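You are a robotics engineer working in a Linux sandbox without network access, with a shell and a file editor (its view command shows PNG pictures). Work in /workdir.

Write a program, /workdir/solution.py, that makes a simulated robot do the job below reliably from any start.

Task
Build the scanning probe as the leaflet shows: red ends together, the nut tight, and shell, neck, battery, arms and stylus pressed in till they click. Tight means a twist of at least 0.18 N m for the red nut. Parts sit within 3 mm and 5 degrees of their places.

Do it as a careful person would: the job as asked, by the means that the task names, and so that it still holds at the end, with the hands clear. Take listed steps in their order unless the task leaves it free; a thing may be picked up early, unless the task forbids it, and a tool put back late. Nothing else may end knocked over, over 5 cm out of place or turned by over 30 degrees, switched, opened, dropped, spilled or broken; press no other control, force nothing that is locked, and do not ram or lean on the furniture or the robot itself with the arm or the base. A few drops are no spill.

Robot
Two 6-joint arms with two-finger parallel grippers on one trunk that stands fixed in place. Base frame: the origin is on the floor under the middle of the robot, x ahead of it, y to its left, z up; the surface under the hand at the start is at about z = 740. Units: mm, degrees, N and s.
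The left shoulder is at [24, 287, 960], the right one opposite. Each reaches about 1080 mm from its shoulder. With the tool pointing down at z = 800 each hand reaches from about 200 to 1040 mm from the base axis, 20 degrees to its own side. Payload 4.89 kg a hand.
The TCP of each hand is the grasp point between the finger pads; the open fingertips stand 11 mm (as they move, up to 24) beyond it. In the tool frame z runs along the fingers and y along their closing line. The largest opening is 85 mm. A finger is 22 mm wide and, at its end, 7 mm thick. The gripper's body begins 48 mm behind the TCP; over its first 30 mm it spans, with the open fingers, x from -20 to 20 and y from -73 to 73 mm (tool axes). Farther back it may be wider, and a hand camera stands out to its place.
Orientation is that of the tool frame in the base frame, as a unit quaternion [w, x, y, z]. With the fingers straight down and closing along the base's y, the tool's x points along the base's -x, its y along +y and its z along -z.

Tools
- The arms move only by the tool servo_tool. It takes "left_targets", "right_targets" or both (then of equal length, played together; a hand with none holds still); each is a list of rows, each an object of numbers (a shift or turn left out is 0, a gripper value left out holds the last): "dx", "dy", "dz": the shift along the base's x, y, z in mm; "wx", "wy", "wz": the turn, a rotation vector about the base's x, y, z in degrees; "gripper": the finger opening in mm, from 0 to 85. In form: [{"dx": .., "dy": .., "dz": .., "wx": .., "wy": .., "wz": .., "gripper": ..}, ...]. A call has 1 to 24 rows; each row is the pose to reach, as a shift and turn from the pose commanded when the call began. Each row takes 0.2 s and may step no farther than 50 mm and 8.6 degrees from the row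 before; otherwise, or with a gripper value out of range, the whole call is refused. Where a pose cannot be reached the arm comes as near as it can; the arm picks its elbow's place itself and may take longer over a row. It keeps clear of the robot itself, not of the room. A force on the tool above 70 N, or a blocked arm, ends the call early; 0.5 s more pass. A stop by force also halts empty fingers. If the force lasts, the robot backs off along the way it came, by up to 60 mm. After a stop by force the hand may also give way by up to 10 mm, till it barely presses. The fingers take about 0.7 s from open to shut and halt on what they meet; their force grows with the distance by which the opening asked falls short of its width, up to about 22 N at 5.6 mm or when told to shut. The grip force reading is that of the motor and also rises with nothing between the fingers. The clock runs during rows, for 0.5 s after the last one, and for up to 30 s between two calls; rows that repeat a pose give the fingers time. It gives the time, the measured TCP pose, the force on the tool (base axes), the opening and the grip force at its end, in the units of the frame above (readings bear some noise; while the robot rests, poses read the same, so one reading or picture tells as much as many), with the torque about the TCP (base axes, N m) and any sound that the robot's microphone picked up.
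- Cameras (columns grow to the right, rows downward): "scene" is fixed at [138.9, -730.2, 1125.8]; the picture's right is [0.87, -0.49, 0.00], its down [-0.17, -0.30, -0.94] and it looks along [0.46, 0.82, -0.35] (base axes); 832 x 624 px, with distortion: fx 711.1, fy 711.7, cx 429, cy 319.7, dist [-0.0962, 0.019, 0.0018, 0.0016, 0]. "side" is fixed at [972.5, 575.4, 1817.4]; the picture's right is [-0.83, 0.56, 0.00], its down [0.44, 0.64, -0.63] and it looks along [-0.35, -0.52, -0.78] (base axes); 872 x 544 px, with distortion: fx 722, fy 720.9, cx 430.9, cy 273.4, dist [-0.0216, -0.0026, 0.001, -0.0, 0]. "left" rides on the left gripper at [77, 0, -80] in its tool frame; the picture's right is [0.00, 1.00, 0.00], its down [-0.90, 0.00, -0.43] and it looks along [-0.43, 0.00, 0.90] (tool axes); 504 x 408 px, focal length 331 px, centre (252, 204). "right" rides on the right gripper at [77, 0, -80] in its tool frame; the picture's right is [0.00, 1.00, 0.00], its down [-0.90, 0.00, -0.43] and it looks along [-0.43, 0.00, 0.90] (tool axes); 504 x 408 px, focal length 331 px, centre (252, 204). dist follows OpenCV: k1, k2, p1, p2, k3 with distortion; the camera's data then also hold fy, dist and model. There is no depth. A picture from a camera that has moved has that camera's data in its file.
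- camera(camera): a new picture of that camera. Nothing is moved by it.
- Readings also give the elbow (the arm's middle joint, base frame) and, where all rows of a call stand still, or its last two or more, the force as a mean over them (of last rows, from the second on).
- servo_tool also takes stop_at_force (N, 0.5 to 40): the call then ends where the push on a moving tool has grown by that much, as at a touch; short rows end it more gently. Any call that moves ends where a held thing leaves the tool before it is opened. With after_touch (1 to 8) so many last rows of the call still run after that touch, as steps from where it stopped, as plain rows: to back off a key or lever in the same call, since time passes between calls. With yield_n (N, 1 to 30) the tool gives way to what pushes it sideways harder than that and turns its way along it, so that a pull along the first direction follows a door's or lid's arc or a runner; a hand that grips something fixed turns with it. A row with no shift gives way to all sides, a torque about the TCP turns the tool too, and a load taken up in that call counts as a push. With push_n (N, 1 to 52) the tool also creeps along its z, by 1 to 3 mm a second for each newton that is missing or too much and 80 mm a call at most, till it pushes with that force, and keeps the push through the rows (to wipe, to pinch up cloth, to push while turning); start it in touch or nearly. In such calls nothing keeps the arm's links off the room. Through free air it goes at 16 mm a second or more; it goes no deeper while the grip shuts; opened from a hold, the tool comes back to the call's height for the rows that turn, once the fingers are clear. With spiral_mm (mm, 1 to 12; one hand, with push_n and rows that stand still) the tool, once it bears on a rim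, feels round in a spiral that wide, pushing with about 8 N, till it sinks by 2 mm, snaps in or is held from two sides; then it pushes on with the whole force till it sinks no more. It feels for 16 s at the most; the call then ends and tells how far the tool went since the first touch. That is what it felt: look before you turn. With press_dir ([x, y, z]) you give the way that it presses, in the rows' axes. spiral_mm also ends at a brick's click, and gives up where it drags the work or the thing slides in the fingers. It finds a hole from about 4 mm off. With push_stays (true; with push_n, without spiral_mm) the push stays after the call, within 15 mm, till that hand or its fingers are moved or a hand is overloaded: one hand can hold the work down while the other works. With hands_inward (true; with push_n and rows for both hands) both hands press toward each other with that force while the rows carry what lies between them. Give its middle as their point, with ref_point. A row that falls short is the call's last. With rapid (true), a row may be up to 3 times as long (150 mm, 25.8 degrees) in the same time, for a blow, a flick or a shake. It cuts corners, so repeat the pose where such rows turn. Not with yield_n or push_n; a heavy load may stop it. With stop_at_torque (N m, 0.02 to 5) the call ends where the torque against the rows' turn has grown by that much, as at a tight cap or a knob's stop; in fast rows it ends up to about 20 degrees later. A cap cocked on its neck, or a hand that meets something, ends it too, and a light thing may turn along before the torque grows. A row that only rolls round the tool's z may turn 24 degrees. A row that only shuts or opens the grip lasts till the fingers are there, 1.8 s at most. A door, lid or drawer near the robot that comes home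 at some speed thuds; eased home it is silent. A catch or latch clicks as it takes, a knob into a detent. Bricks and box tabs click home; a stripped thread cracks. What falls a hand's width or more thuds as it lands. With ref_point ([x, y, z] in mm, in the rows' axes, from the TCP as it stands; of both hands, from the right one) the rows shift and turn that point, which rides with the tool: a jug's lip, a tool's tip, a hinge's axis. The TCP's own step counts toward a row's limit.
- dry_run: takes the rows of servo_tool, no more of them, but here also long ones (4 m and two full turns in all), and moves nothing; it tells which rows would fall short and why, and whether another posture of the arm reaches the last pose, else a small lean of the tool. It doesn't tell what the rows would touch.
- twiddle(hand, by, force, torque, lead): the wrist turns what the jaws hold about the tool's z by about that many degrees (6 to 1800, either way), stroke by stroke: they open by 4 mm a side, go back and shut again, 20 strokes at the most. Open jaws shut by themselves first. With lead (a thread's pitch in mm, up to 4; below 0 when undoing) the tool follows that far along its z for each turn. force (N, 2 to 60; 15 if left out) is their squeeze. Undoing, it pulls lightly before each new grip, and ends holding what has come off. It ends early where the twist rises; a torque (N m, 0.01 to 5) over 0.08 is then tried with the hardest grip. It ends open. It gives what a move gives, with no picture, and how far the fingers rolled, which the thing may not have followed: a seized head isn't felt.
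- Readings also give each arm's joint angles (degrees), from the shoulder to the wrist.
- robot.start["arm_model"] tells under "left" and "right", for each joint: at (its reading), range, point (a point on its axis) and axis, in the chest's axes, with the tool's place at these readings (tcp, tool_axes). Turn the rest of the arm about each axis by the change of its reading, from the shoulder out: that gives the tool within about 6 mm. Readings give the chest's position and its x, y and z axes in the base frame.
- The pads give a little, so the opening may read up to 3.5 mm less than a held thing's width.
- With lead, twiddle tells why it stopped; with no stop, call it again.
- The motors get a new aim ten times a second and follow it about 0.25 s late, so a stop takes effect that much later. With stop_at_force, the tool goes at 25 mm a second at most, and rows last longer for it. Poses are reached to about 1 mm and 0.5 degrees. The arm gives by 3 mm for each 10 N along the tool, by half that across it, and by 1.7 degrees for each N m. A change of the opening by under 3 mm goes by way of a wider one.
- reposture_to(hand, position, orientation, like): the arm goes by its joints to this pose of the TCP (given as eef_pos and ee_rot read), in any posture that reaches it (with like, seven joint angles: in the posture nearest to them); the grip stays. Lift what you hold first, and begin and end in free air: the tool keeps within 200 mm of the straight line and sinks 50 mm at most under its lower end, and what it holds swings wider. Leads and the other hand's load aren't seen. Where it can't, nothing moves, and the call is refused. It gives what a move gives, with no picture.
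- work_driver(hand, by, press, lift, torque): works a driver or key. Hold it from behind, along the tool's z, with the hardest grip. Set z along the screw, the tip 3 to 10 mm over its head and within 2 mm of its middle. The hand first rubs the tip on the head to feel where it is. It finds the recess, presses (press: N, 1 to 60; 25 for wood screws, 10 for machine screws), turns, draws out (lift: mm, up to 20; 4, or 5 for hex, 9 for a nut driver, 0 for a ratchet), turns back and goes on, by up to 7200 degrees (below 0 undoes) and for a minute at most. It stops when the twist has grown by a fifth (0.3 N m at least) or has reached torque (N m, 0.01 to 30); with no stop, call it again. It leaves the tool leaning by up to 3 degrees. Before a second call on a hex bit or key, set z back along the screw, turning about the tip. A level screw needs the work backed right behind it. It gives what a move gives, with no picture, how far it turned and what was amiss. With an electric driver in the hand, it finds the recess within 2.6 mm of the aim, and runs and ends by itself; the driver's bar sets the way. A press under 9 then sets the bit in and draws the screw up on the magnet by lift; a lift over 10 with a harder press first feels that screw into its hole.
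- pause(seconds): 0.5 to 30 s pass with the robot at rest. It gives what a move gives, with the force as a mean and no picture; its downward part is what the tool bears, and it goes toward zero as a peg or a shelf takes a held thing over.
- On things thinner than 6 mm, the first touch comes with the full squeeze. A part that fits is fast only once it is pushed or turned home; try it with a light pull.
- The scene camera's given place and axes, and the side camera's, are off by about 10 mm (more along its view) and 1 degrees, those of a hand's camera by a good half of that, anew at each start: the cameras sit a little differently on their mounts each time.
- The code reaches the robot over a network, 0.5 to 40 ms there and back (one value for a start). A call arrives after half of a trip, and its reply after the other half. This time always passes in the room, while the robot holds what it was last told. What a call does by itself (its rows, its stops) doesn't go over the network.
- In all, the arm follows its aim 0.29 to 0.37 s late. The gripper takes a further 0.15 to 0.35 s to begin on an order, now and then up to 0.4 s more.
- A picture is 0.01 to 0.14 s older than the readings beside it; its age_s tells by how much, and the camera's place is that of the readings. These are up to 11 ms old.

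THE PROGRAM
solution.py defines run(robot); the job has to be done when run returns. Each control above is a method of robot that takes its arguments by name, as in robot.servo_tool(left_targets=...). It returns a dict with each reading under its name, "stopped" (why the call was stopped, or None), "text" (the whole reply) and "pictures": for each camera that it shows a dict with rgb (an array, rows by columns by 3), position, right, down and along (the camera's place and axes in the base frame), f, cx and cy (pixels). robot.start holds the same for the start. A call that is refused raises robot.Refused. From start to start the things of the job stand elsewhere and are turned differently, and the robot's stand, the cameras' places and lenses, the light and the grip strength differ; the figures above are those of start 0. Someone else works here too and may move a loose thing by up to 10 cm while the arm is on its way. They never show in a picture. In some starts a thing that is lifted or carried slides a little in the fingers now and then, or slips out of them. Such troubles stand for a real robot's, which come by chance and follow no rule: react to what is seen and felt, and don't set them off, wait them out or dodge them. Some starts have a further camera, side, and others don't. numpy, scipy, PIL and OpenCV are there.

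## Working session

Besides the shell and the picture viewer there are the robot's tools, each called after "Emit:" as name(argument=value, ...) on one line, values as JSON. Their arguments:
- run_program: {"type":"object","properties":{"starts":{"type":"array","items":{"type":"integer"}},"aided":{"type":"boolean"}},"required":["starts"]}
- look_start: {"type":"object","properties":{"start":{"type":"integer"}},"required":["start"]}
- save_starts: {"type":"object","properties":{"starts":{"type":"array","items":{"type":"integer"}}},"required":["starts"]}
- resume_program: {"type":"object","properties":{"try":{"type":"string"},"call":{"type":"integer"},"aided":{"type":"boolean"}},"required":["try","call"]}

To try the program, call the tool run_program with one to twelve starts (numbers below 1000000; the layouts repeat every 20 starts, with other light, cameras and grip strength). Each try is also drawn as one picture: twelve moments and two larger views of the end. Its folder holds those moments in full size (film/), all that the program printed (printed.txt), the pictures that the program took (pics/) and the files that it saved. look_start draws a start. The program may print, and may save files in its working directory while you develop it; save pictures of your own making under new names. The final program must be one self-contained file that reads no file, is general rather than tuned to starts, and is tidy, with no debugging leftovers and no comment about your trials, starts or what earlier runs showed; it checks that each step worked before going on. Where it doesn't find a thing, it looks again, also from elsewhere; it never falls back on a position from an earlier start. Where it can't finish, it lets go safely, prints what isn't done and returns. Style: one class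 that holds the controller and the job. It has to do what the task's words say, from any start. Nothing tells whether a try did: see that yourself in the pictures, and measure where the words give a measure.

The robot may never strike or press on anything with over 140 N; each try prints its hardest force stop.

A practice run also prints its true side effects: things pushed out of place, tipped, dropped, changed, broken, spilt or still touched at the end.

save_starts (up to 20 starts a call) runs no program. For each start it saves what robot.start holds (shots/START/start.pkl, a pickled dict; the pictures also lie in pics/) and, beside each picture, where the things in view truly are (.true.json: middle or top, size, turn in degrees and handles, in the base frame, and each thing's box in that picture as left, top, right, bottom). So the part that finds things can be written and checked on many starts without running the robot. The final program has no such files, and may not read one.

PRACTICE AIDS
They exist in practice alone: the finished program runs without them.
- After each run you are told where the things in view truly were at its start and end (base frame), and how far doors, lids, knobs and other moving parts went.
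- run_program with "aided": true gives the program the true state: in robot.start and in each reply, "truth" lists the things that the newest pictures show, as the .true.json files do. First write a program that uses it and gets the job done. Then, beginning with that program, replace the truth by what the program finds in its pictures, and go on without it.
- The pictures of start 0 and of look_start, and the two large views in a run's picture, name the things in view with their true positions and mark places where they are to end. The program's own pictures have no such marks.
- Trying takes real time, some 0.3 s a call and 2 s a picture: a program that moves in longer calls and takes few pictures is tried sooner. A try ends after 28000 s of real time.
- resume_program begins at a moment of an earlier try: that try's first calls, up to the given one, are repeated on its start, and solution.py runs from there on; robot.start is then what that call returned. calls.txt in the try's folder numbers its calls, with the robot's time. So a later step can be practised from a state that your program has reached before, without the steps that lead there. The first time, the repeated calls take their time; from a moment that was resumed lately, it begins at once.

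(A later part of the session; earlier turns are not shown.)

```bash
cd /workdir/dev/src; cat b_see.py
```

```text
    # ---- Pictures ----

    def look(self, hand):
        return self.view_of(hand, self.robot.camera(camera=hand)["pictures"][hand])

    @staticmethod
    def camera_pose(picture):
        matrix = pose(picture["position"])
        left, _, right = np.linalg.svd(np.c_[picture["right"], picture["down"], picture["along"]])
        matrix[:3, :3] = left @ right
        return matrix

    def view_of(self, hand, picture):
        camera = self.camera_pose(picture)
        tool = camera @ inv(self.mount[hand])
        return Record(hand=hand, camera=camera, tool=tool, focal=picture["f"], colours=None,
                      centre=np.array([picture["cx"], picture["cy"]]) - 0.5,
                      sharp=cv2.GaussianBlur(picture["rgb"].astype(np.float32), (0, 0), 0.6),
                      fingers=Record(pose=tool, solids=fingers(self.opening(hand))))

    def eye(self, view):
        return view.camera @ self.mount_error[view.hand]

    def project(self, view, points):
        seen = moved(inv(self.eye(view)), points)
        return seen[..., :2] / np.maximum(seen[..., 2:], 5) * view.focal + view.centre

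    @staticmethod
    def tones(view):
        """Brightness, blueness and greenness of each pixel, as logarithms."""
        mix = np.float32([[1 / 3, 1 / 3, 1 / 3], [-1, 0, 1], [-0.5, 1, -0.5]])
        return np.log(view.sharp + 6) @ mix.T

    def learn_tint(self, hand, views):
        """Notes the table's colour as this hand's camera shows it."""
        tones = np.concatenate([self.tones(view)[::4, ::4, 1:].reshape(-1, 2) for view in views])
        self.tint[hand] = np.median(tones[np.abs(tones[:, 0] - np.percentile(tones[:, 0], 70)) < 0.08], 0)

    def colours(self, view):
        """How well each pixel shows each colour, judged against the table; the frame and fingers are unknown."""
        if view.colours is None:
            tones, tint = self.tones(view), self.tint[view.hand]
            blue, green = tones[..., 1] - tint[0], tones[..., 2] - tint[1]
            light = tones[..., 0] - np.percentile(tones[..., 0][np.abs(blue) <= max(0.06, np.abs(blue).min())], 60)
            maps = np.ones((ANY + 1,) + light.shape, np.float32)
            maps[BARE] = ramp(np.abs(blue), 0.2, 0.1) * ramp(np.abs(green), 0.12, 0.06) * ramp(light, -1.2, -0.8)
            maps[PLAIN] = ramp(blue, -0.1, -0.2) * ramp(blue, -0.9, -0.7) * ramp(np.abs(green), 0.2, 0.1)
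            maps[DARK] = ramp(light, -0.3, -0.7)
            maps[RED] = cv2.dilate(ramp(blue, -0.6, -0.9) * ramp(green, -0.05, -0.15), None)
            maps[BLUE] = ramp(blue, 0.05, 0.2)
            maps[GREEN] = cv2.dilate(ramp(green, 0.08, 0.2) * ramp(blue, -0.9, -0.7), None)
            maps[YELLOW] = ramp(green, 0.05, 0.15) * ramp(blue, -0.6, -0.8)
            unknown = np.ones(light.shape, np.uint8)
            unknown[1:-1, 1:-1] = 0
            for solid in view.fingers.solids:
                self.paint(unknown, self.project(view, moved(view.tool, solid.corners)), 1)
            maps[:, unknown > 0] = 0.25
            view.colours = maps
        return view.colours

    @staticmethod
    def paint(image, points, value):
        cv2.fillConvexPoly(image, cv2.convexHull(np.int32(np.round(points * 4))), value, shift=2)

    @staticmethod
    def sample(image, pixels, *layer):
        columns = np.clip(np.rint(pixels[..., 0]).astype(int), 0, image.shape[-1] - 1)
        rows = np.clip(np.rint(pixels[..., 1]).astype(int), 0, image.shape[-2] - 1)
        return image[(*layer, rows, columns)]

    # ---- Finding things by their colours ----

    def probes(self, view, bodies, middle):
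        """Pixels at which the bodies should show each colour, with a band of bare table round them."""
        cell = 1.5 * view.focal / norm(middle - view.camera[:3, 3])
        solids = [(solid, moved(body.pose, solid.corners)) for body in bodies for solid in body.solids + body.stand]
        solids.sort(key=lambda pair: pair[1][:, 2].max())
        cells = self.project(view, np.concatenate([corners for _, corners in solids])) / cell
        origin = cells.min(0) - 6
        label = np.zeros(np.clip(np.ptp(cells, axis=0)[::-1].astype(int) + 13, 1, 400), np.uint8)
        outlines = np.split(cells - origin, np.cumsum([len(corners) for _, corners in solids]))
        for (solid, corners), outline in zip(solids, outlines):
            low, high = corners[:, 2].min(), corners[:, 2].max()
            self.paint(label, outline, solid.side)
            self.paint(label, outline[corners[:, 2] >= high - max(0.2 * (high - low), 0.1)], solid.top)
        gap = cv2.distanceTransform(np.uint8(label == 0), cv2.DIST_L2, 3)
        label[(gap > 1.2) & (gap < 4)] = BARE
        cells = cv2.findNonZero(label).reshape(-1, 2)
        colours = label[cells[:, 1], cells[:, 0]]
        groups = {colour: cells[colours == colour] for colour in range(BARE, ANY)}
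        return {colour: (group[::1 + len(group) // 60] + origin) * cell
                for colour, group in groups.items() if len(group) > 3}

    def sweep(self, view, bodies, level, spots, yaws):
        """The best of these places and turns for bodies that are given round the origin, with its score."""
        maps, best = self.colours(view), Record(score=0.0, spot=spots[0], yaw=yaws[0], view=view)
        middle = np.r_[spots.mean(0), level]
        shifts = self.project(view, np.c_[spots, np.full(len(spots), level)]) - self.project(view, middle)
        for yaw in yaws:
            probes = self.probes(view, self.placed(bodies, turned(yaw, np.r_[middle[:2], TABLE])), middle)
            shares = [self.sample(maps, shifts[:, None] + pixels, colour).mean(1) for colour, pixels in probes.items()]
            scores = np.prod(shares, 0) ** (2 / max(len(shares), 2))
            if scores.max() > best.score:
                best = Record(score=scores.max(), spot=spots[scores.argmax()], yaw=yaw, view=view)
        return best

    def promise(self, view, bodies, cue):
        """Rates each pixel as the bodies' middle: in a patch of about their size, with their colours nearby."""
        maps, outline = self.colours(view), np.float32(self.outline(bodies)[:, :2])
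        scale = view.focal / (view.camera[2, 3] - TABLE)
        size = scale * np.sqrt(cv2.contourArea(cv2.convexHull(outline)))
        thing = maps[cue] if cue else 1 - maps[BARE] - 0.4 * (maps[ANY] < 0.5)
        inner, outer = (cv2.blur(cv2.blur(thing, span), span)
                        for span in ((int(0.7 * size) | 1,) * 2, (int(1.8 * size) | 1,) * 2))
        rating = (inner - outer) * (maps[ANY] > 0.5)
        window = (int(2.4 * scale * norm(outline, axis=1).max()),) * 2
        for colour in {solid.side for body in bodies for solid in body.solids} & {RED, BLUE, GREEN}:
            rating *= cv2.blur(np.float32(maps[colour] > 0.5), window) > 1e-6
        return rating

    def search(self, views, bodies, sides, cue, taken):
        """The likeliest pose, clear of the taken bodies, for bodies that are given round the origin."""
        outline = self.outline(bodies)
        radius, level = norm(outline[:, :2], axis=1).max(), TABLE + 0.7 * outline[:, 2].max()
        step = max(15.0, 600 / radius) if sides < 12 else 0
        yaws = np.linspace(0, 360 / sides, int(np.ceil(360 / sides / step)) if step else 1, endpoint=False)
        pitch = np.clip(radius / 12, 3, 6)
        spots = grid(np.arange(200, 1080, pitch), np.arange(-650, 650, pitch))
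        spots = spots[~self.covered(taken, spots, 8)]
        patches = []
        for view in views:
            pixels = self.project(view, np.c_[spots, np.full(len(spots), level)])
            rating = self.sample(self.promise(view, bodies, cue), pixels)
            while rating.max() > 0.03:
                distance = norm(spots - spots[rating.argmax()], axis=1)
                patches.append((rating.max(), view, spots[distance < 12 + 0.4 * radius]))
                rating[distance < 12 + 0.8 * radius] = 0
        patches.sort(key=lambda patch: -patch[0])
        best, near, rough = Record(score=0.0, bodies=[]), grid(np.arange(-6, 7, 1.5), np.arange(-6, 7, 1.5)), []
        while patches and best.score < SURE:
            rough += [self.sweep(view, bodies, level, seeds, yaws) for _, view, seeds in patches[:24]]
            rough.sort(key=lambda match: -match.score)
            for match in rough[:4]:
                for flip in (0, 180) if sides == 1 else (0,):
                    turns = match.yaw + flip + np.linspace(-0.6, 0.6, 7 if step else 1) * step
                    fine = self.sweep(match.view, bodies, level, match.spot + near, turns)
                    found = self.placed(bodies, turned(fine.yaw, np.r_[fine.spot, TABLE]))
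                    edges = self.fit([match.view], found, ON_TABLE if step else UNTURNED, others=taken, reaches=(4, 2))
                    if fine.score * edges > best.score:
                        best = Record(score=fine.score * edges, bodies=found, view=match.view)
            patches, rough = patches[24:], rough[4:]
        return best

    def refind(self, view, bodies, others, span):
        """Moves the bodies, as one, to where the picture shows them within span; returns how well it does."""
        sides, here = bodies[0].kind.sides, pose((*bodies[0].pose[:2, 3], TABLE))
        slack, level = ON_TABLE if sides < 12 else UNTURNED, 0.3 * TABLE + 0.7 * self.outline(bodies)[:, 2].max()
        centred, steps = self.placed(bodies, inv(here)), np.arange(-span, span + 1, max(1.5, span / 16))
        near = self.sweep(view, centred, level, here[:2, 3] + grid(steps, steps), np.arange(-8, 9, 4) * (sides < 12))
        starts = [here] + [turned(near.yaw + turn, (*near.spot, TABLE))
                           for turn in (range(0, 90, 10) if bodies[0].name == "neck" else (0,))]
        tries = [self.placed(centred, start) for start in starts]
        shares = [self.fit([view], found, slack, others=others) for found in tries]
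        if max(shares) > LIKELY:
            for body, found in zip(bodies, tries[np.argmax(shares)]):
                body.pose = found.pose
        return max(shares) * np.sqrt(near.score)

    @staticmethod
    def body(name, at, on_stand=False):
        return Record(name=name, kind=KINDS[name], solids=KINDS[name].solids, pose=at,
                      stand=KINDS[name].stand if on_stand else [])

    @staticmethod
    def placed(bodies, motion):
        return [Record(**{**vars(body), "pose": motion @ body.pose}) for body in bodies]

    @staticmethod
    def outline(bodies):
        """Points along all edges of the bodies and their stands."""
        points = [np.zeros((0, 3))]
        for body in bodies:
            ends = np.concatenate([solid.edges[:, :2] for solid in body.solids + body.stand])
            long = ends[norm(ends[:, 1] - ends[:, 0], axis=1) > 10]
            between = np.linspace(long[:, 0], long[:, 1], 12).reshape(-1, 3)
            points.append(moved(body.pose, np.r_[ends[::3, 0], between]))
        return np.concatenate(points)

    def covered(self, bodies, spots, margin):
        """Which of the spots on the table lie under one of the bodies."""
        under = np.zeros(len(spots), bool)
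        for body in bodies:
            hull = cv2.convexHull(np.float32(self.outline([body])[:, :2]))
            low, high = hull.min((0, 1)) - margin, hull.max((0, 1)) + margin
            for index in np.flatnonzero(((spots > low) & (spots < high)).all(1)):
                under[index] |= cv2.pointPolygonTest(hull, tuple(map(float, spots[index])), True) > -margin
        return under

    # ---- Measuring things by their edges ----

    def hidden(self, body, points, eye, inset):
        """Which of the points the body hides from the eye, with its solids shrunk by inset."""
        points, eye = moved(inv(body.pose), points), moved(inv(body.pose), eye)
        rays, hides = unit(points - eye), np.zeros(len(points), bool)
        for solid in body.solids + getattr(body, "stand", []):
            middle = solid.corners.mean(0)
            near = ~hides & (norm(np.cross(rays, middle - eye), axis=1) < norm(solid.corners - middle, axis=1).max() - inset)
            here = points[near] @ solid.normals.T - solid.levels + inset
            there = solid.normals @ eye - solid.levels + inset
            cross = here / np.where(np.abs(here - there) < 1e-9, 1e-9, here - there)
            enter = np.where(here > 0, np.where(there > 0, 2, cross), 0).max(1)
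            hides[near] = enter < np.where((there > 0) & (here <= 0), cross, 1).min(1)
        return hides

    def trace(self, view, body, others):
        """Points, three pixels apart, on the body's edges that the picture should show."""
        eye = self.eye(view)[:3, 3]
        edges = np.concatenate([solid.edges for solid in body.solids])
        facing = np.einsum("efk,ek->ef", edges[:, 2:], moved(inv(body.pose), eye) - edges[:, 0]) > 0
        creased = np.concatenate([solid.creased for solid in body.solids])
        ends = edges[(facing[:, 0] != facing[:, 1]) | (creased & facing[:, 0]), :2]
        runs = np.diff(self.project(view, moved(body.pose, ends)), axis=1)[:, 0]
        lengths = np.minimum(norm(runs, axis=1), 600)
        stations = np.arange(1.5, lengths.sum(), 3)
        edge = np.searchsorted(np.cumsum(lengths), stations)
        back = ((np.cumsum(lengths)[edge] - stations) / lengths[edge])[:, None]
        points = ends[edge, 0] * back + ends[edge, 1] * (1 - back)
        world = moved(body.pose, points)
        pixels = self.project(view, world)
        seen = ((pixels > 4) & (pixels < 2 * view.centre - 4)).all(1)
        for other in [view.fingers] + others + [body]:
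            seen[seen] = ~self.hidden(other, world[seen], eye, 0.25 if other is body else -0.7)
        return Record(view=view, body=body, points=points[seen], pixels=pixels[seen], along=unit(runs[edge[seen]]))

    @staticmethod
    def snap(trace, reach):
        """Finds, across each traced point, the nearest strong edge within reach pixels."""
        trace.across = trace.along[:, ::-1] * (-1, 1)
        offsets = np.arange(-reach - 1, reach + 1.01, 0.25)
        line = trace.pixels[:, None] + offsets[:, None] * trace.across[:, None]
        profile = np.mean([cv2.remap(trace.view.sharp, np.float32(line + aside * trace.along[:, None]), None,
                                     cv2.INTER_CUBIC, borderMode=cv2.BORDER_REPLICATE) for aside in (-1, 0, 1)], 0)
        slope, offsets = norm(profile[:, 4:] - profile[:, :-4], axis=2), offsets[3:-3]
        before, here, after = slope[:, :-2], slope[:, 1:-1], slope[:, 2:]
        merit = ((here >= before) & (here > after)) * here * np.exp(-(1.06 * offsets / reach) ** 2)
        peak = np.arange(len(merit)), merit.argmax(1)
        bend = np.minimum(before[peak] - 2 * here[peak] + after[peak], -1e-6)
        trace.offset = offsets[peak[1]] + 0.25 * np.clip(0.5 * (before[peak] - after[peak]) / bend, -1, 1)
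        contrast = here[peak] / np.sqrt(np.maximum(profile.mean((1, 2)), 25) / 100)
        trace.weight = ramp(contrast, 4, 16) * (merit[peak] > 0)
        trace.found = trace.pixels + trace.offset[:, None] * trace.across
        return trace

    def measure(self, views, bodies, others, reach):
        traces = [self.trace(view, body, [other for other in bodies + others if other is not body])
                  for view in views for body in bodies]
        return [self.snap(trace, reach) for trace in traces if len(trace.points)]

    def residuals(self, trace, frame):
        """How far the found edges lie off the model, and how that grows as the body or the camera moves."""
        eye, world = self.eye(trace.view), moved(trace.body.pose, trace.points)
        seen = moved(inv(eye), world)
        slant = (seen[:, :2] / seen[:, 2:] * trace.across).sum(1)
        by_seen = np.c_[trace.across, -slant] * trace.view.focal / seen[:, 2:]
        by_frame = by_seen @ eye[:3, :3].T @ frame[:3, :3]
        by_body = np.c_[by_frame, np.radians(np.cross(moved(inv(frame), world), by_frame))]
        by_camera = np.c_[-by_seen, np.radians(np.cross(by_seen, seen))]
        return ((self.project(trace.view, world) - trace.found) * trace.across).sum(1), by_body, by_camera

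    @staticmethod
    def trust(trace, errors, scale):
        weights = trace.weight / (1 + (errors / scale) ** 2) ** 2
        return weights / (1 + weights.sum() / 150)

    def fit(self, views, bodies, slack=ON_TABLE, frame=None, others=(), reaches=(6, 3, 2)):
        """Moves the bodies, as one, onto their edges; returns the share of those that the pictures bear out."""
        frame = pose(bodies[0].pose[:3, 3]) if frame is None else frame
        starts, change, prior = [body.pose for body in bodies], np.zeros(6), np.array(slack, float) ** -2
        for reach in reaches:
            traces = self.measure(views, bodies, list(others), reach)
            for scale in (reach / 2, reach / 3, reach / 4):
                curvature, slope = np.diag(prior), prior * change
                for trace in traces:
                    errors, growth, _ = self.residuals(trace, frame)
                    weighted = growth.T * self.trust(trace, errors, scale)
                    curvature, slope = curvature + weighted @ growth, slope + weighted @ errors
                change = change - np.linalg.solve(curvature, slope)
                for body, start in zip(bodies, starts):
                    body.pose = frame @ pose(change[:3], change[3:]) @ inv(frame) @ start
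        hits = sum(((trace.weight > 0.3) & (np.abs(self.residuals(trace, frame)[0]) < 0.8)).sum() for trace in traces)
        return hits / (sum(len(trace.points) for trace in traces) + 10)

    def adjust_mount(self, hand, traces):
        """Finds the camera's true place on the hand, and those of the traced bodies, from all traces together."""
        bodies = list({id(trace.body): trace.body for trace in traces}.values())
        columns = {id(body): 6 + 6 * index + np.arange(6) for index, body in enumerate(bodies)}
        prior = np.r_[(5, 5, 8, 1, 1, 1), np.tile(ON_TABLE, len(bodies))] ** -2.0
        for scale in (30, 10, 3, 1, 0.6, 0.6):
            curvature, slope = np.diag(prior), np.zeros(len(prior))
            for trace in traces:
                errors, by_body, by_camera = self.residuals(trace, pose(trace.body.pose[:3, 3]))
                growth, index = np.c_[by_camera, by_body], np.r_[:6, columns[id(trace.body)]]
                weighted = growth.T * self.trust(trace, errors, scale)
                curvature[np.ix_(index, index)] += weighted @ growth
                slope[index] += weighted @ errors
            change = -np.linalg.solve(curvature, slope)
            self.mount_error[hand] = self.mount_error[hand] @ pose(change[:3], change[3:6])
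            for body in bodies:
                shift, spin = change[columns[id(body)]].reshape(2, 3)
                body.pose = pose(body.pose[:3, 3] + shift * (1, 1, 0), spin * UP) @ pose(-body.pose[:3, 3]) @ body.pose
```

```bash
cd /workdir/dev/src; cat d_move.py
```

```text
    # ---- Room to move ----

    def chart_table(self, views):
        """Charts the bare table, and guesses a height for all else that isn't a known part."""
        spots = CHART_CORNER + CHART_CELL * np.indices(CHART_SHAPE)[::-1].reshape(2, -1).T
        points = np.c_[spots, np.full(len(spots), TABLE)]
        bare = np.max([self.sample(self.colours(view), self.project(view, points), BARE) for view in views], 0) > 0.5
        known = self.relief(self.loose + self.stands, 25) > 0
        other = cv2.morphologyEx(np.uint8(~bare.reshape(CHART_SHAPE) & ~known), cv2.MORPH_OPEN, np.ones((7, 7)))
        self.open_table = CHART_CELL * cv2.distanceTransform(1 - other, cv2.DIST_L2, 5)
        standing = np.uint8((other > 0) & (np.cumsum(1 - other, 1) > 20))
        inside = CHART_CELL * cv2.distanceTransform(standing, cv2.DIST_L2, 5)
        self.fixtures = np.minimum(30 * standing + 1.7 * inside, 280).astype(np.float32)

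    def relief(self, bodies, margin):
        """A chart of the heights over the table of the fixtures and these bodies, each spread by margin."""
        heights = np.zeros(CHART_SHAPE, np.float32)
        solids = [moved(body.pose, solid.corners) for body in bodies for solid in body.solids + body.stand]
        for corners in sorted(solids, key=lambda corners: corners[:, 2].max()):
            self.paint(heights, (corners[:, :2] - CHART_CORNER) / CHART_CELL, corners[:, 2].max() - TABLE)
        disc = cv2.getStructuringElement(cv2.MORPH_ELLIPSE, (2 * int(margin / CHART_CELL) + 1,) * 2)
        return cv2.dilate(np.maximum(heights, self.fixtures), disc)

    def charted(self, chart, points):
        return self.sample(chart, (points[..., :2] - CHART_CORNER) / CHART_CELL)

    def things(self, *but):
        """All known bodies that rest somewhere."""
        return [body for body in self.loose + self.built + self.stands
                if not any(body is other for other in but + tuple(self.held.values()))]

    @staticmethod
    def arm_span(hand, tool):
        """The yaw that leaves the wrist in the middle of its range, and how much reach the arm has to spare."""
        x, y, z = tool[:3, 3] - 242 * tool[:3, 2] - (60, 420 * SIDE[hand], 960)
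        out = max(np.hypot(x, y), 135)
        middle = np.degrees(np.arctan2(y, x) + SIDE[hand] * np.arcsin(134 / out))
        return middle, min(816 - np.hypot(np.sqrt(out ** 2 - 134 ** 2) - 100, z), out - 230)

    def stance(self, hand, tool):
        """A pose as place, lean and yaw, with the yaw counted the way round that the wrist allows."""
        upright, middle = tool @ pose(spin=(0, 180, 0)), self.arm_span(hand, tool)[0]
        _, _, z, w = Rotation.from_matrix(upright[:3, :3]).as_quat()
        yaw = middle + wrapped(2 * np.degrees(np.arctan2(z, w)) - middle)
        return np.r_[tool[:3, 3], spin_of(turned(-yaw) @ upright)[:2], yaw]

    def ease(self, hand, tool, points, reliefs):
        """Rates a pose by the least that it has to spare: in room round the hand, in reach and at the wrist."""
        middle, reach = self.arm_span(hand, tool)
        twist = abs(self.stance(hand, tool)[5] - middle)
        points = moved(tool, points)
        room = 5 * sum((points[:, 2] - TABLE > self.charted(relief, points)).all() for relief in reliefs)
        across = max(-SIDE[hand] * tool[1, 3], 0)
        return min(room, (168 - twist) / 2, reach / 2) - twist / 60 - across / 50

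    # ---- Moving ----

    def follow(self, hand, poses, gripper=None, **options):
        """Plays one row for each pose; tells why the robot stopped early, if it did."""
        origin, rows = self.aim[hand], []
        for target in poses:
            values = np.r_[target[:3, 3] - origin[:3, 3], spin_of(target @ inv(origin))].tolist()
            rows.append(dict(zip(("dx", "dy", "dz", "wx", "wy", "wz"), values)))
            if gripper is not None:
                rows[-1]["gripper"] = float(np.clip(gripper, 0, 85))
        stopped = self.order("servo_tool", **{hand + "_targets": rows}, **options)
        tool, way = self.tool(hand), unit(poses[-1][:3, 3] - origin[:3, 3])
        if "lies on the row" in self.state["text"]:
            self.aim[hand] = shifted(poses[-1], way * ((tool[:3, 3] - poses[-1][:3, 3]) @ way))
        elif stopped or "out of reach" in self.state["text"] or apart(tool, poses[-1])[0] > 12:
            self.aim[hand] = tool
        else:
            self.aim[hand] = poses[-1]
        return stopped

    def route(self, hand, goal, shares):
        start, end = self.stance(hand, self.aim[hand]), self.stance(hand, goal)
        return [posed(start + share * (end - start)) for share in shares]

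    def glide(self, hand, goal, gripper=None, leeway=8):
        """Moves straight to the goal through free air, easing in and out."""
        way = self.stance(hand, goal) - self.stance(hand, self.aim[hand])
        steps = max(norm(way[:3]) / 42, (norm(way[3:5]) + abs(way[5])) / 7.8, 0.1)
        legs = int(np.ceil(steps / 20.5))
        rows = np.arange(int(np.ceil(steps / legs)) + 2)
        speeds = np.minimum(np.minimum(rows + 1, rows[::-1] + 1), 3)
        for stop in self.route(hand, goal, np.arange(1, legs + 1) / legs):
            if self.follow(hand, self.route(hand, stop, np.r_[np.cumsum(speeds) / speeds.sum(), 1]), gripper):
                raise RuntimeError(f"the {hand} hand was stopped: {self.state['stopped']}")
            distance, angle = apart(self.tool(hand), stop)
            if distance > leeway or angle > 8:
                raise RuntimeError(f"the {hand} hand can't reach {stop[:3, 3].round()}")
            self.aim[hand] = self.route(hand, self.tool(hand), [0.25])[0]

    def creep(self, hand, goal, guard, step=3.0, gripper=None):
        """Moves slowly to the goal; tells whether a push of guard N stopped it."""
        rows = int(np.clip(np.ceil(apart(self.aim[hand], goal)[0] / step), 1, 21))
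        return self.follow(hand, self.route(hand, goal, np.r_[np.arange(1, rows + 1) / rows, 1, 1]), gripper,
                           stop_at_force=guard)

    def grip(self, hand, opening):
        self.follow(hand, [self.aim[hand]], opening)

    def travel(self, hand, goal, gripper=None):
        """Goes to the goal over all that stands in the way."""
        points, start = underside(max(self.opening(hand), gripper or 0)), self.aim[hand]
        if self.held[hand]:
            points = np.r_[points, self.outline(self.placed([self.held[hand]], inv(start)))]
        relief, level = self.relief(self.things(), 20), -np.inf
        for tool in self.route(hand, goal, np.linspace(0, 1, 25)):
            carried = moved(tool, points)
            level = max(level, tool[2, 3] + (TABLE + self.charted(relief, carried) + 20 - carried[:, 2]).max())
        if level > start[2, 3] + 4:
            self.glide(hand, shifted(start, UP * (level - start[2, 3])), leeway=50)
        if level > goal[2, 3] + 4:
            self.glide(hand, shifted(goal, UP * (level - goal[2, 3])), gripper, leeway=50)
        self.glide(hand, goal, gripper)

    def park(self, hand):
        goal = pointing((420, 480 * SIDE[hand], 1020), 0)
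        if hand not in self.steadying and apart(self.tool(hand), goal)[0] > 20:
            self.travel(hand, goal, 85)

    def make_way_for(self, hand):
        self.park("left" if hand == "right" else "right")
```

```bash
cd /workdir/dev/src; cat e_job.py f_run.py; cat ../wrapper.py ../logged.py ../mk.sh ../show.py
```

```text
    # ---- Getting to know the table ----

    def look_round(self, hand, stations):
        self.make_way_for(hand)
        views = []
        for x, y in stations:
            self.travel(hand, pointing((x, y * SIDE[hand], 1050), 0, 14), 85)
            views.append(self.look(hand))
        return views

    def survey(self):
        """Finds all parts, the cameras' true places and the free table."""
        views = []
        for hand in SIDE:
            views += self.look_round(hand, ((480, 330), (700, 330), (700, 110), (480, 110)))
            self.learn_tint(hand, views[-4:])
        groups = []
        for name, part in KINDS.items():
            pattern = [self.body(name, rest, on_stand=True) for rest in part.rests]
            match = self.search(views, pattern, part.sides, part.cue, self.loose)
            if match.score < LIKELY:
                raise RuntimeError(f"the {name} can't be found")
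            self.loose += match.bodies
            groups.append(match)
        self.chart_table(views)
        for hand in ("right", "left"):
            self.calibrate(hand, views)
        self.fixtures = np.zeros_like(self.fixtures)
        for view in views:
            view.colours = None
        for match in groups:
            self.refind(match.view, match.bodies, self.things(*match.bodies), 18)
        self.chart_table(views)

    def calibrate(self, hand, views):
        """Looks at a cluster of parts from three sides to find where the hand's camera truly sits."""
        spots = grid(np.arange(420, 700, 20), np.arange(0, 300, 20) * SIDE[hand])
        middles = np.array([body.pose[:2, 3] for body in self.loose if body.kind.sides < 12 and not body.stand])
        spot = spots[np.exp(-(norm(spots[:, None] - middles, axis=2) / 80) ** 2).sum(1).argmax()]
        level = TABLE + max(145, 45 + self.charted(self.relief(self.loose, 110), spot))
        near = [body for body in self.loose if norm(body.pose[:2, 3] - spot) < 170 and body.name != "neck"]
        views = [view for view in views if view.hand == hand]
        self.make_way_for(hand)
        for turn in (80, 0, -80):
            self.travel(hand, pointing((*spot, level), turn + self.arm_span(hand, pointing((*spot, level), 0))[0]))
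            views.append(self.look(hand))
        for span in (36, 12, 5):
            traces = []
            for view in views:
                for body in near:
                    copy, others = self.placed([body], pose()), self.things(body)
                    if len(self.trace(view, body, others).points) > 30 and self.refind(view, copy, others, span) > SURE:
                        traces += self.measure([view], copy, others, 2)
                        traces[-1].body = body
            if not traces:
                raise RuntimeError(f"the {hand} camera shows none of the parts")
            self.adjust_mount(hand, traces)

    def look_for(self, hand, bodies):
        """Finds bodies that aren't where they were: from over that place, then all over the table."""
        first, others = bodies[0], self.things(*bodies)
        spot = np.clip(first.pose[:2, 3], (400, -420), (700, 420))
        pattern = self.placed(bodies, inv(turned(yaw_of(first.pose), (*first.pose[:2, 3], TABLE))))
        pattern = [Record(**{**vars(body), "stand": []}) for body in pattern]
        rounds = [(hand, [(spot[0], spot[1] * SIDE[hand])])]
        rounds += [(eye, ((480, 330), (700, 330), (700, 110), (480, 110))) for eye in SIDE]
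        for eye, stations in rounds:
            match = self.search(self.look_round(eye, stations), pattern, first.kind.sides, first.kind.cue, others)
            if match.score > LIKELY:
                for body, found in zip(bodies, match.bodies):
                    body.pose = found.pose
                return
        raise RuntimeError(f"the {first.name} can't be found")

    # ---- Picking up ----

    def plan(self, body, seat):
        """The easiest way to take the body to its seat: a hand, a grasp, and a pose of the body at either end."""
        turns = [turned(360 * side / body.kind.sides) for side in range(body.kind.sides)]
        others = [other for other in self.things(body) if other.solids is not body.stand]
        reliefs = [self.relief(others, margin) for margin in (0, 5, 10, 15, 20)]
        ways = []
        for hand in ("right",) if body.kind.way_in[0] else SIDE:
            for grasp in body.kind.grasps:
                points, rated = underside(grasp.width + 14), []
                for end in (body.pose, seat):
                    eases = [self.ease(hand, end @ turn @ grasp.pose, points, reliefs) for turn in turns]
                    rated.append((max(eases), end @ turns[np.argmax(eases)]))
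                (pick_ease, rest), (seat_ease, goal) = rated
                ways.append(Record(hand=hand, grasp=grasp, rest=rest, seat=goal,
                                   ease=min(pick_ease, seat_ease) + 0.2 * (pick_ease + seat_ease)))
        return max(ways, key=lambda way: way.ease)

    def over(self, tool, bodies, gap):
        """The tool pose raised till its fingertips are this far over the bodies."""
        return shifted(tool, UP * (self.outline(bodies)[:, 2].max() + gap + 15 - tool[2, 3]))

    def pick_up(self, body, seat):
        """Takes the body, measuring it from just above first; returns the way that it is to be carried."""
        for _ in range(6):
            way = self.plan(body, seat)
            hand, body.pose = way.hand, way.rest
            self.make_way_for(hand)
            self.travel(hand, self.over(body.pose @ way.grasp.pose, [body], 25), 85)
            if self.refind(self.look(hand), [body], self.things(body), 12) < LIKELY:
                self.look_for(hand, [body])
            elif (np.array(apart(way.rest, body.pose)) < (12, 10)).all() and self.take(hand, body, way.grasp):
                return way
        raise RuntimeError(f"the {body.name} can't be picked up")

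    def take(self, hand, body, grasp):
        """Goes down round the body, grips it and lifts it a little; tells whether that worked."""
        goal = body.pose @ grasp.pose
        above = self.over(goal, [body], 12)
        self.glide(hand, above, grasp.width + 14)
        if not self.creep(hand, goal, 8, step=5):
            self.grip(hand, 0)
            if -3.5 < self.opening(hand) - grasp.width < 2:
                miss = inv(self.tool(hand)) @ goal
                body.grip = pose(miss[:3, 3] * (1, 0, 1), spin_of(miss) * (0, 1, 0)) @ inv(grasp.pose)
                self.held[hand] = body
                if body.stand:
                    self.stands.append(Record(name="stand", pose=body.pose, solids=body.stand, stand=[]))
                    body.stand = []
                self.creep(hand, shifted(goal, UP * 15), 15, step=5)
                body.pose = self.tool(hand) @ body.grip
                return True
            self.grip(hand, grasp.width + 14)
        self.glide(hand, shifted(self.tool(hand), UP * (above[2, 3] + 15 - self.tool(hand)[2, 3])))
        return False

    def check_grip(self, view, body):
        """Measures how the body sits in the fingers."""
        body.pose = view.tool @ body.grip
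        share = self.fit([view], [body], IN_FINGERS, view.tool)
        body.grip = inv(view.tool) @ body.pose
        return share

    def let_go(self, hand, rise):
        """Opens the hand and draws it back."""
        self.held[hand] = None
        self.steadying.discard(hand)
        self.grip(hand, self.opening(hand) + 12)
        self.glide(hand, self.aim[hand] @ pose((0, 0, -rise)))

    # ---- Putting together ----

    def choose_site(self, base):
        """A pose for the base with room round it, within easy reach of both hands."""
        spots = grid(np.arange(320, 700, 10), np.arange(-200, 260, 10))
        parts = cKDTree(self.outline(self.things(base))[:, :2])
        lanes = [np.linspace(body.pose[:2, 3], body.pose[:2, 3] - (220, 0), 12)
                 for body in self.loose if body.kind.way_in[0]]
        spare = [self.charted(self.open_table, spots) - 100, cKDTree(np.concatenate(lanes)).query(spots)[0] - 150,
                 150 - self.charted(self.relief([], 110), spots)]
        for side in SIDE.values():
            out = norm(spots - (60, 420 * side), axis=1)
            spare += [out - 380, 850 - out]
        sites = []
        for yaw in (270, 240, 210, 180):
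            along = turned(yaw)[:2, 0]
            room = [parts.query(spots + step * along)[0] - 60 for step in (-45, -15, 15, 45)]
            rating = np.minimum(np.min(spare + room, 0), 45) + np.minimum(np.min(spare, 0), 60) / 10
            sites.append((rating.max() + 12 * (yaw == 270), turned(yaw, (*spots[rating.argmax()], TABLE))))
        return max(sites, key=lambda site: site[0])[1]

    def set_base(self):
        base = self.part("base")
        way = self.pick_up(base, self.choose_site(base))
        goal = way.seat @ inv(base.grip)
        self.travel(way.hand, shifted(goal, UP * 15))
        self.creep(way.hand, shifted(goal, -UP * 2), 10)
        base.pose = way.seat
        self.let_go(way.hand, 70)
        self.join(base, pose())
        self.find_work(way.hand)

    def part(self, name):
        return next(body for body in self.loose if body.name == name)

    def join(self, body, seat):
        """Counts the body as built in, at this pose on the base."""
        self.loose = [other for other in self.loose if other is not body]
        self.built.append(body)
        body.seat = seat
        body.pose = self.work_frame(body.name) @ seat

    def crown(self):
        """The hub and what it carries: these can turn a little on the neck."""
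        return [body for body in self.built if body.name in ("hub", "nut", "arm")]

    def work_frame(self, name="base"):
        """The frame in which the seat of this kind of part is given."""
        anchor = self.crown()[0] if name in ("nut", "arm") else self.built[0]
        return anchor.pose @ inv(anchor.seat)

    def find_work(self, hand):
        """Measures, from where the hand is, what it holds and where the work stands."""
        view, crown = self.look(hand), self.crown()
        if self.held[hand]:
            self.check_grip(view, self.held[hand])
        trunk = [body for body in self.built if body.name not in ("hub", "nut", "arm")]
        others = self.things(*self.built) + [body for body in self.held.values() if body]
        before = trunk[0].pose
        share = self.fit([view], trunk, ON_TABLE, others=others + crown, reaches=(8, 4, 2))
        if crown:
            if "left" not in self.steadying:
                for body in crown:
                    body.pose = trunk[0].pose @ inv(before) @ body.pose
            self.fit([view], crown, ON_PEG, others=others + trunk)
        return view, share

    def feel_in(self, hand, goal, way, depth):
        """Tries the socket at the goal, then round about it, till the part goes past the rim."""
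        across = unit(np.cross(way, goal[:3, 1]))
        for sideways, up in FEELERS:
            aim = shifted(goal, sideways * goal[:3, 1] + up * across)
            self.creep(hand, shifted(aim, -way * (depth + 2.5)), 10, step=5)
            free = self.force(hand)
            if not self.creep(hand, shifted(aim, -way * (depth - 3.5)), 12) and (free - self.force(hand)) @ way < 4:
                return free
        raise RuntimeError(f"the {self.held[hand].name} doesn't go into its place")

    def press(self, hand, goal, way, free, clicks):
        """Pushes on to the goal, harder each time, till the part is home; eases off and tells whether it is."""
        snaps, home = self.sounds.count("snap"), False
        for force in (4, 6.5, 9, 12, 15):
            tool, push = self.tool(hand), self.force(hand) - free
            aside = (push - (push @ way) * way) / (3 * STIFFNESS)
            ahead = (goal[:3, 3] - self.aim[hand][:3, 3]) @ way + force / STIFFNESS
            self.creep(hand, shifted(self.aim[hand], aside + way * ahead), force + 8)
            short = (goal[:3, 3] - self.tool(hand)[:3, 3]) @ way
            home = self.sounds.count("snap") > snaps if clicks else short < 1.2
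            if home:
                break
        push = self.force(hand) - free
        self.follow(hand, [shifted(self.aim[hand], (push + (push @ way) * way) / (2 * STIFFNESS))] * 2)
        return home

    def install(self, body, seat):
        """Takes the body, measures it and the work in one picture, and puts it in."""
        part = body.kind
        way = self.pick_up(body, self.work_frame(body.name) @ seat)
        hand, seat = way.hand, inv(self.work_frame(body.name)) @ way.seat
        inward = way.seat[:3, :3] @ part.way_in
        ready = shifted(way.seat @ inv(body.grip), -inward * (part.clear + 15)) @ pose((0, part.peek, 0))
        if part.way_in[0]:
            self.travel(hand, shifted(ready, -inward * 90))
            self.glide(hand, ready)
        else:
            self.travel(hand, ready)
        self.find_work(hand)
        place = self.work_frame(body.name) @ seat
        goal, inward = place @ inv(body.grip), place[:3, :3] @ part.way_in
        if part.clear > part.depth:
            self.glide(hand, shifted(goal, -inward * (part.clear + 8)))
        free = self.feel_in(hand, goal, inward, part.depth)
        proud = THREAD if body.name == "nut" else 0
        if not self.press(hand, shifted(goal, -inward * proud), inward, free, part.clicks):
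            raise RuntimeError(f"the {body.name} doesn't go home")
        self.let_go(hand, 60)
        self.join(body, seat)
        body.pose = shifted(body.pose, -inward * proud)
        self.find_work(hand)

    def hold_work(self, hand, grasp, width):
        """Grips the work at a pose that is given on the base."""
        for _ in range(4):
            self.travel(hand, self.work_frame() @ grasp @ pose((0, 0, -60)), 85)
            self.find_work(hand)
            goal = self.work_frame() @ grasp
            self.glide(hand, goal @ pose((0, 0, -40)), width + 14)
            if not self.creep(hand, goal, 6, step=5):
                self.grip(hand, 0)
                if abs(self.opening(hand) - width) < 3:
                    self.steadying.add(hand)
                    return
            self.let_go(hand, 60)
        raise RuntimeError("the probe can't be held")

    def turn_work(self, yaw):
        """Grips the hub with the left hand, turns the work on its base to this yaw and keeps hold of it."""
        self.make_way_for("left")
        facing = 90 * round((-90 - yaw) / 90)
        grasp = turned(facing, (NECK_X, 0, 0)) @ pointing((-22, 0, HUB_Z + 5 + finger_reach(46)), 0)
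        self.hold_work("left", grasp, 46)
        centre, turn = pose(self.work_frame()[:3, 3]), wrapped(yaw - yaw_of(self.work_frame()))
        start = self.aim["left"]
        shares = (1 - np.cos(np.linspace(0, np.pi, int(abs(turn) / 4.5) + 3)[1:])) / 2
        frames = [centre @ turned(turn * share) @ inv(centre) @ self.work_frame() for share in shares]
        on_hub = inv(self.work_frame()) @ start
        peg = pose((NECK_X, 0, 0))
        twisted = peg @ turned(np.sign(turn) * PLAY) @ inv(peg) @ on_hub
        self.follow("left", [frame @ twisted for frame in frames])
        self.follow("left", [frames[-1] @ on_hub] * 2)
        for body in self.built:
            body.pose = frames[-1] @ body.seat
        self.find_work("left")

    def tighten_nut(self):
        """The right hand holds the shell while the left one runs the nut down."""
        nut = self.built[-1]
        if abs(wrapped(yaw_of(self.work_frame()) - 270)) > 20:
            self.turn_work(270)
            self.let_go("left", 60)
        self.make_way_for("right")
        self.hold_work("right", pointing((48, 0, 52), 180, -35), 56)
        top = pointing(moved(self.work_frame(), nut.seat[:3, 3]) + UP * (THREAD + 4 + finger_reach(27)), -20)
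        self.travel("left", shifted(top, UP * 45), 41)
        self.creep("left", top, 6, step=5)
        for _ in range(5):
            stopped = self.order("twiddle", hand="left", by=1800, lead=PITCH, torque=0.26)
            self.aim["left"] = self.tool("left")
            if stopped:
                break
        nut.pose = self.work_frame("nut") @ nut.seat
        self.let_go("left", 60)
        self.find_work("left")
        self.let_go("right", 70)

    def build(self):
        self.survey()
        self.set_base()
        for name in ("laser", "board", "camera", "shell", "neck", "battery", "hub", "nut"):
            self.install(self.part(name), KINDS[name].seats[0])
        self.tighten_nut()
        for seat in KINDS["arm"].seats:
            self.turn_work(90 - yaw_of(seat))
            self.install(self.part("arm"), seat)
            if seat is KINDS["arm"].seats[-1]:
                self.install(self.part("stylus"), KINDS["stylus"].seats[0])
            self.let_go("left", 60)
        self.park("right")
        self.find_work("left")
        self.park("left")
def run(robot):
    ProbeBuilder(robot).build()
import sys; sys.path.insert(0,'/workdir/dev')
import logged
def run(robot): logged.run(robot)
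import sys,time,pickle,traceback,importlib,os
import numpy as np
np.set_printoptions(precision=1,suppress=True,linewidth=220)
def make(P):
  pose,inv,spin_of,yaw_of,apart=P.pose,P.inv,P.spin_of,P.yaw_of,P.apart
  def fmt(m): return f"{m[:3,3]} y{yaw_of(m):.1f}"
  def six(m): return f"{m[:3,3]} {spin_of(m)}"
  class Logged(P.ProbeBuilder):
    def __init__(s,robot):
        s.f=open('log.txt','w',buffering=1); s.n=0; s.depth=0; s.target=None; s.t0=time.time(); s.truth=[]
        pickle.dump({k:v for k,v in robot.start.items()},open('start.pkl','wb'))
        super().__init__(robot)
    def log(s,*a): print(f"{s.state['time']:6.1f}",' '*s.depth,*a,file=s.f)
    def follow(s,hand,poses,gripper=None,**o):
        s.target=(hand,poses[-1],len(poses),gripper); return super().follow(hand,poses,gripper,**o)
    def order(s,control,**a):
        r=super().order(control,**a); l=s.state
        ex=[x for x in l['text'].split('\n') if not x.startswith(('time','left_','right_','chest','left joints','right joints')) and 'stops so far' not in x]; ex=[x[:110] for x in ex]
        h=s.target[0] if control=='servo_tool' and s.target else a.get('hand','left')
        e=''
        if s.target and control=='servo_tool':
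            e=f"n{s.target[2]} g{s.target[3]} err {s.tool(h)[:3,3]-s.target[1][:3,3]} {apart(s.tool(h),s.target[1])[1]:.1f}"
        st=s.stance(h,s.tool(h)); o={k:v for k,v in a.items() if not k.endswith('targets') and k!='hand'}
        s.log('.',h[0],control if control!='servo_tool' else '',st[:3],st[3:],e,'F',s.force(h),'T',l[h+'_ft_torque'],'w',l[h+'_width'],o or '',*ex); s.target=None
        return r
    def look(s,hand):
        r=s.robot.camera(camera=hand); Pc=r['pictures'][hand]; s.n+=1
        v=s.view_of(hand,Pc); v.n=s.n; s.truth=r.get('truth',[])
        B=lambda L:[(b.name,b.pose,bool(b.stand),getattr(b,'grip',None)) for b in L]
        pickle.dump(dict(hand=hand,picture=Pc,state={k:x for k,x in s.state.items() if k!='pictures'},mount=s.mount,err=dict(s.mount_error),tint=dict(s.tint),loose=B(s.loose),built=B(s.built),held={h:B([b])[0] for h,b in s.held.items() if b},truth=s.truth),open(f'v{s.n:03d}.pkl','wb'))
        T={t['name'].split()[-1]:t for t in s.truth}
        s.log('LOOK',s.n,hand,*([f"{k} {T[k]['centre']} {T[k]['yaw']}" for k in ('shell','neck','hub','nut') if k in T] if len(s.built)>8 else [])); return v
    def fit(s,views,bodies,*a,**k):
        b0=bodies[0].pose; r=super().fit(views,bodies,*a,**k)
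        if not s.quiet: s.log('fit',getattr(views[0],'n',0),bodies[0].name,len(bodies),f'{r:.2f}',fmt(bodies[0].pose),'d',six(inv(b0)@bodies[0].pose))
        return r
    quiet=0
    def search(s,views,bodies,*a):
        s.quiet+=1; m=super().search(views,bodies,*a); s.quiet-=1
        s.log('search',bodies[0].name,f'{m.score:.2f}',fmt(m.bodies[0].pose) if m.bodies else ''); return m
    def calibrate(s,*a):
        s.quiet+=1; super().calibrate(*a); s.quiet-=1
    def refind(s,view,bodies,*a,**k):
        b0=bodies[0].pose; s.quiet+=1; r=super().refind(view,bodies,*a,**k); s.quiet-=1
        if not s.quiet: s.log('refind',getattr(view,'n',0),bodies[0].name,f'{r:.2f}',fmt(bodies[0].pose),'d',six(inv(b0)@bodies[0].pose))
        return r
    def adjust_mount(s,hand,traces):
        super().adjust_mount(hand,traces); e=np.concatenate([s.residuals(t,pose())[0][t.weight>0.3] for t in traces])
        s.log('mount',hand,len(traces),s.mount_error[hand][:3,3],np.round(spin_of(s.mount_error[hand]),2).tolist(),'med',round(float(np.median(np.abs(e))),2))
    def plan(s,body,*a,**k):
        w=super().plan(body,*a,**k); s.log('plan',body.name,w.hand,f'{w.ease:.1f}',fmt(w.rest),fmt(w.seat)); return w
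    def chart_table(s,views):
        super().chart_table(views); import cv2
        cv2.imwrite('chart.png',np.uint8(np.clip(np.dstack([s.relief(s.loose,0)*2,s.fixtures,s.open_table]),0,255)))
  def wrap(name):
    def f(s,*a,**k):
        tag=' '.join(str(getattr(x,'name',x)) for x in a if isinstance(x,(str,int,float)) or hasattr(x,'name'))
        s.log('>',name,tag); s.depth+=1
        try: r=getattr(P.ProbeBuilder,name)(s,*a,**k)
        except Exception as e:
            s.log('!',name,repr(e)); raise
        finally: s.depth-=1
        if isinstance(r,(bool,float,np.floating,np.bool_)): s.log('<',name,r if isinstance(r,(bool,np.bool_)) else round(float(r),2))
        return r
    setattr(Logged,name,f)
  skip={'calibrate','look','fit','search','refind','adjust_mount','plan','chart_table','order','follow'}
  src=open(P.__file__).read(); job=src[src.index('# ---- Getting to know'):]
  import re
  for name in re.findall(r'\n    def (\w+)\(self',job):
    if name not in skip|{'part','over','join','things','crown','work_frame'}: wrap(name)
  return Logged
def run(robot,job='build'):
    import shutil; shutil.copy('/workdir/dev/probe.py','probe_used.py'); sys.path.insert(0,os.getcwd())
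    P=importlib.import_module('probe_used'); b=make(P)(robot)
    try: getattr(b,job)() if isinstance(job,str) else job(b,P)
    except Exception as e:
        b.log(traceback.format_exc()); print('FAILED',repr(e))
    print('t',b.state['time'],'real',round(time.time()-b.t0),'built',[x.name for x in b.built],b.sounds)
#!/bin/sh
cd /workdir/dev/src
{ cat a_head.py; echo; echo; cat c_class.py; for f in b_see.py d_move.py e_job.py; do [ -f $f ] && { echo; cat $f; }; done; [ -f f_run.py ] && { echo; echo; cat f_run.py; }; } > ../probe.py
"""show.py out run n n ... : pictures with the model drawn as it was believed AFTER that picture (or before, with 'b')."""
import sys,pickle,os; sys.path.insert(0,'/workdir/dev'); from probe import *
def rundir(r):
    import glob; return sorted(glob.glob(f'/workdir/runs/{r}*'))[0]
def load(r,n):
    d=pickle.load(open(f'{rundir(r)}/v{n:03d}.pkl','rb')); st=pickle.load(open(f'{rundir(r)}/start.pkl','rb'))
    b=ProbeBuilder(Record(start=st)); b.state=d['state']; b.mount=d['mount']; b.mount_error=d['err']; b.tint=d['tint']
    def B(x):
        o=b.body(x[0],x[1],x[2]); o.grip=x[3]; return o
    b.loose=[B(x) for x in d['loose']]; b.built=[B(x) for x in d['built']]
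    v=b.view_of(d['hand'],d['picture']); v.rgb=d['picture']['rgb']; v.truth=d['truth']
    for h,x in d['held'].items():
        o=next(o for o in b.loose+b.built if o.name==x[0] and np.allclose(o.pose,x[1])); b.held[h]=o; o.pose=b.tool(h)@o.grip
    return b,v
def draw(b,v,bodies=None,k=2,gain=1.0):
    im=cv2.resize(np.uint8(255*(v.rgb/255.)**gain),None,fx=k,fy=k,interpolation=cv2.INTER_CUBIC)[...,::-1].copy(); al=b.loose+b.built
    for o in al if bodies is None else bodies:
        t=b.trace(v,o,[x for x in al if x is not o])
        for p in t.pixels: cv2.circle(im,tuple(np.int32((p+0.5)*k)),0,(0,255,255) if any(o is x for x in b.held.values()) else (0,255,0),-1)
    return im
def sheet(ims,out,cols=2):
    while len(ims)%cols: ims.append(np.zeros_like(ims[0]))
    cv2.imwrite(out,np.vstack([np.hstack(ims[i:i+cols]) for i in range(0,len(ims),cols)]))
if __name__=='__main__':
    ims=[]; a=sys.argv[2:]; k=float(os.environ.get('K',1.5))
    for x in a:
        r,n=x.split(':'); b,v=load(r,int(n)); im=draw(b,v,k=k,gain=0.75); cv2.putText(im,x,(5,20),0,0.6,(255,255,255),2); ims.append(im)
    sheet(ims,sys.argv[1],int(os.environ.get('C',2)))
```

```bash
cd /workdir; ls runs; ls runs/012_start124 | head -30; ls runs/012_start124/film; ls start0/pics; cat runs/012_start124/printed.txt | tail -30
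```

```text
002_start0
003_start0
004_start0
005_start0
006_start0
007_start0
008_start0
009_start0
010_start101
010_start102
010_start103
010_start104
010_start105
010_start106
010_start107
010_start108
010_start109
010_start110
010_start111
010_start112
011_start120
011_start121
011_start122
011_start123
012_start124
012_start125
012_start126
012_start127
__pycache__
calls.txt
chart.png
film
film.png
log.txt
pics
printed.txt
probe_used.py
solution.py
start.pkl
v001.pkl
v002.pkl
v003.pkl
v004.pkl
v005.pkl
v006.pkl
v007.pkl
v008.pkl
v009.pkl
v010.pkl
v011.pkl
v012.pkl
v013.pkl
v014.pkl
v015.pkl
v016.pkl
v017.pkl
v018.pkl
v019.pkl
00_0s.png
01_23s.png
02_72s.png
03_106s.png
04_134s.png
05_168s.png
06_209s.png
07_262s.png
08_325s.png
09_509s.png
10_638s.png
11_784s.png
000_left.json
000_left.png
000_right.json
000_right.png
000_scene.json
000_scene.png
000_side.json
000_side.png
FAILED RuntimeError("the stylus doesn't go home")
t 784.1 real 1121 built ['base', 'laser', 'board', 'camera', 'shell', 'neck', 'battery', 'hub', 'nut', 'arm', 'arm', 'arm', 'arm'] ['snap', 'snap', 'snap', 'snap', 'snap', 'snap', 'snap', 'pop']
```

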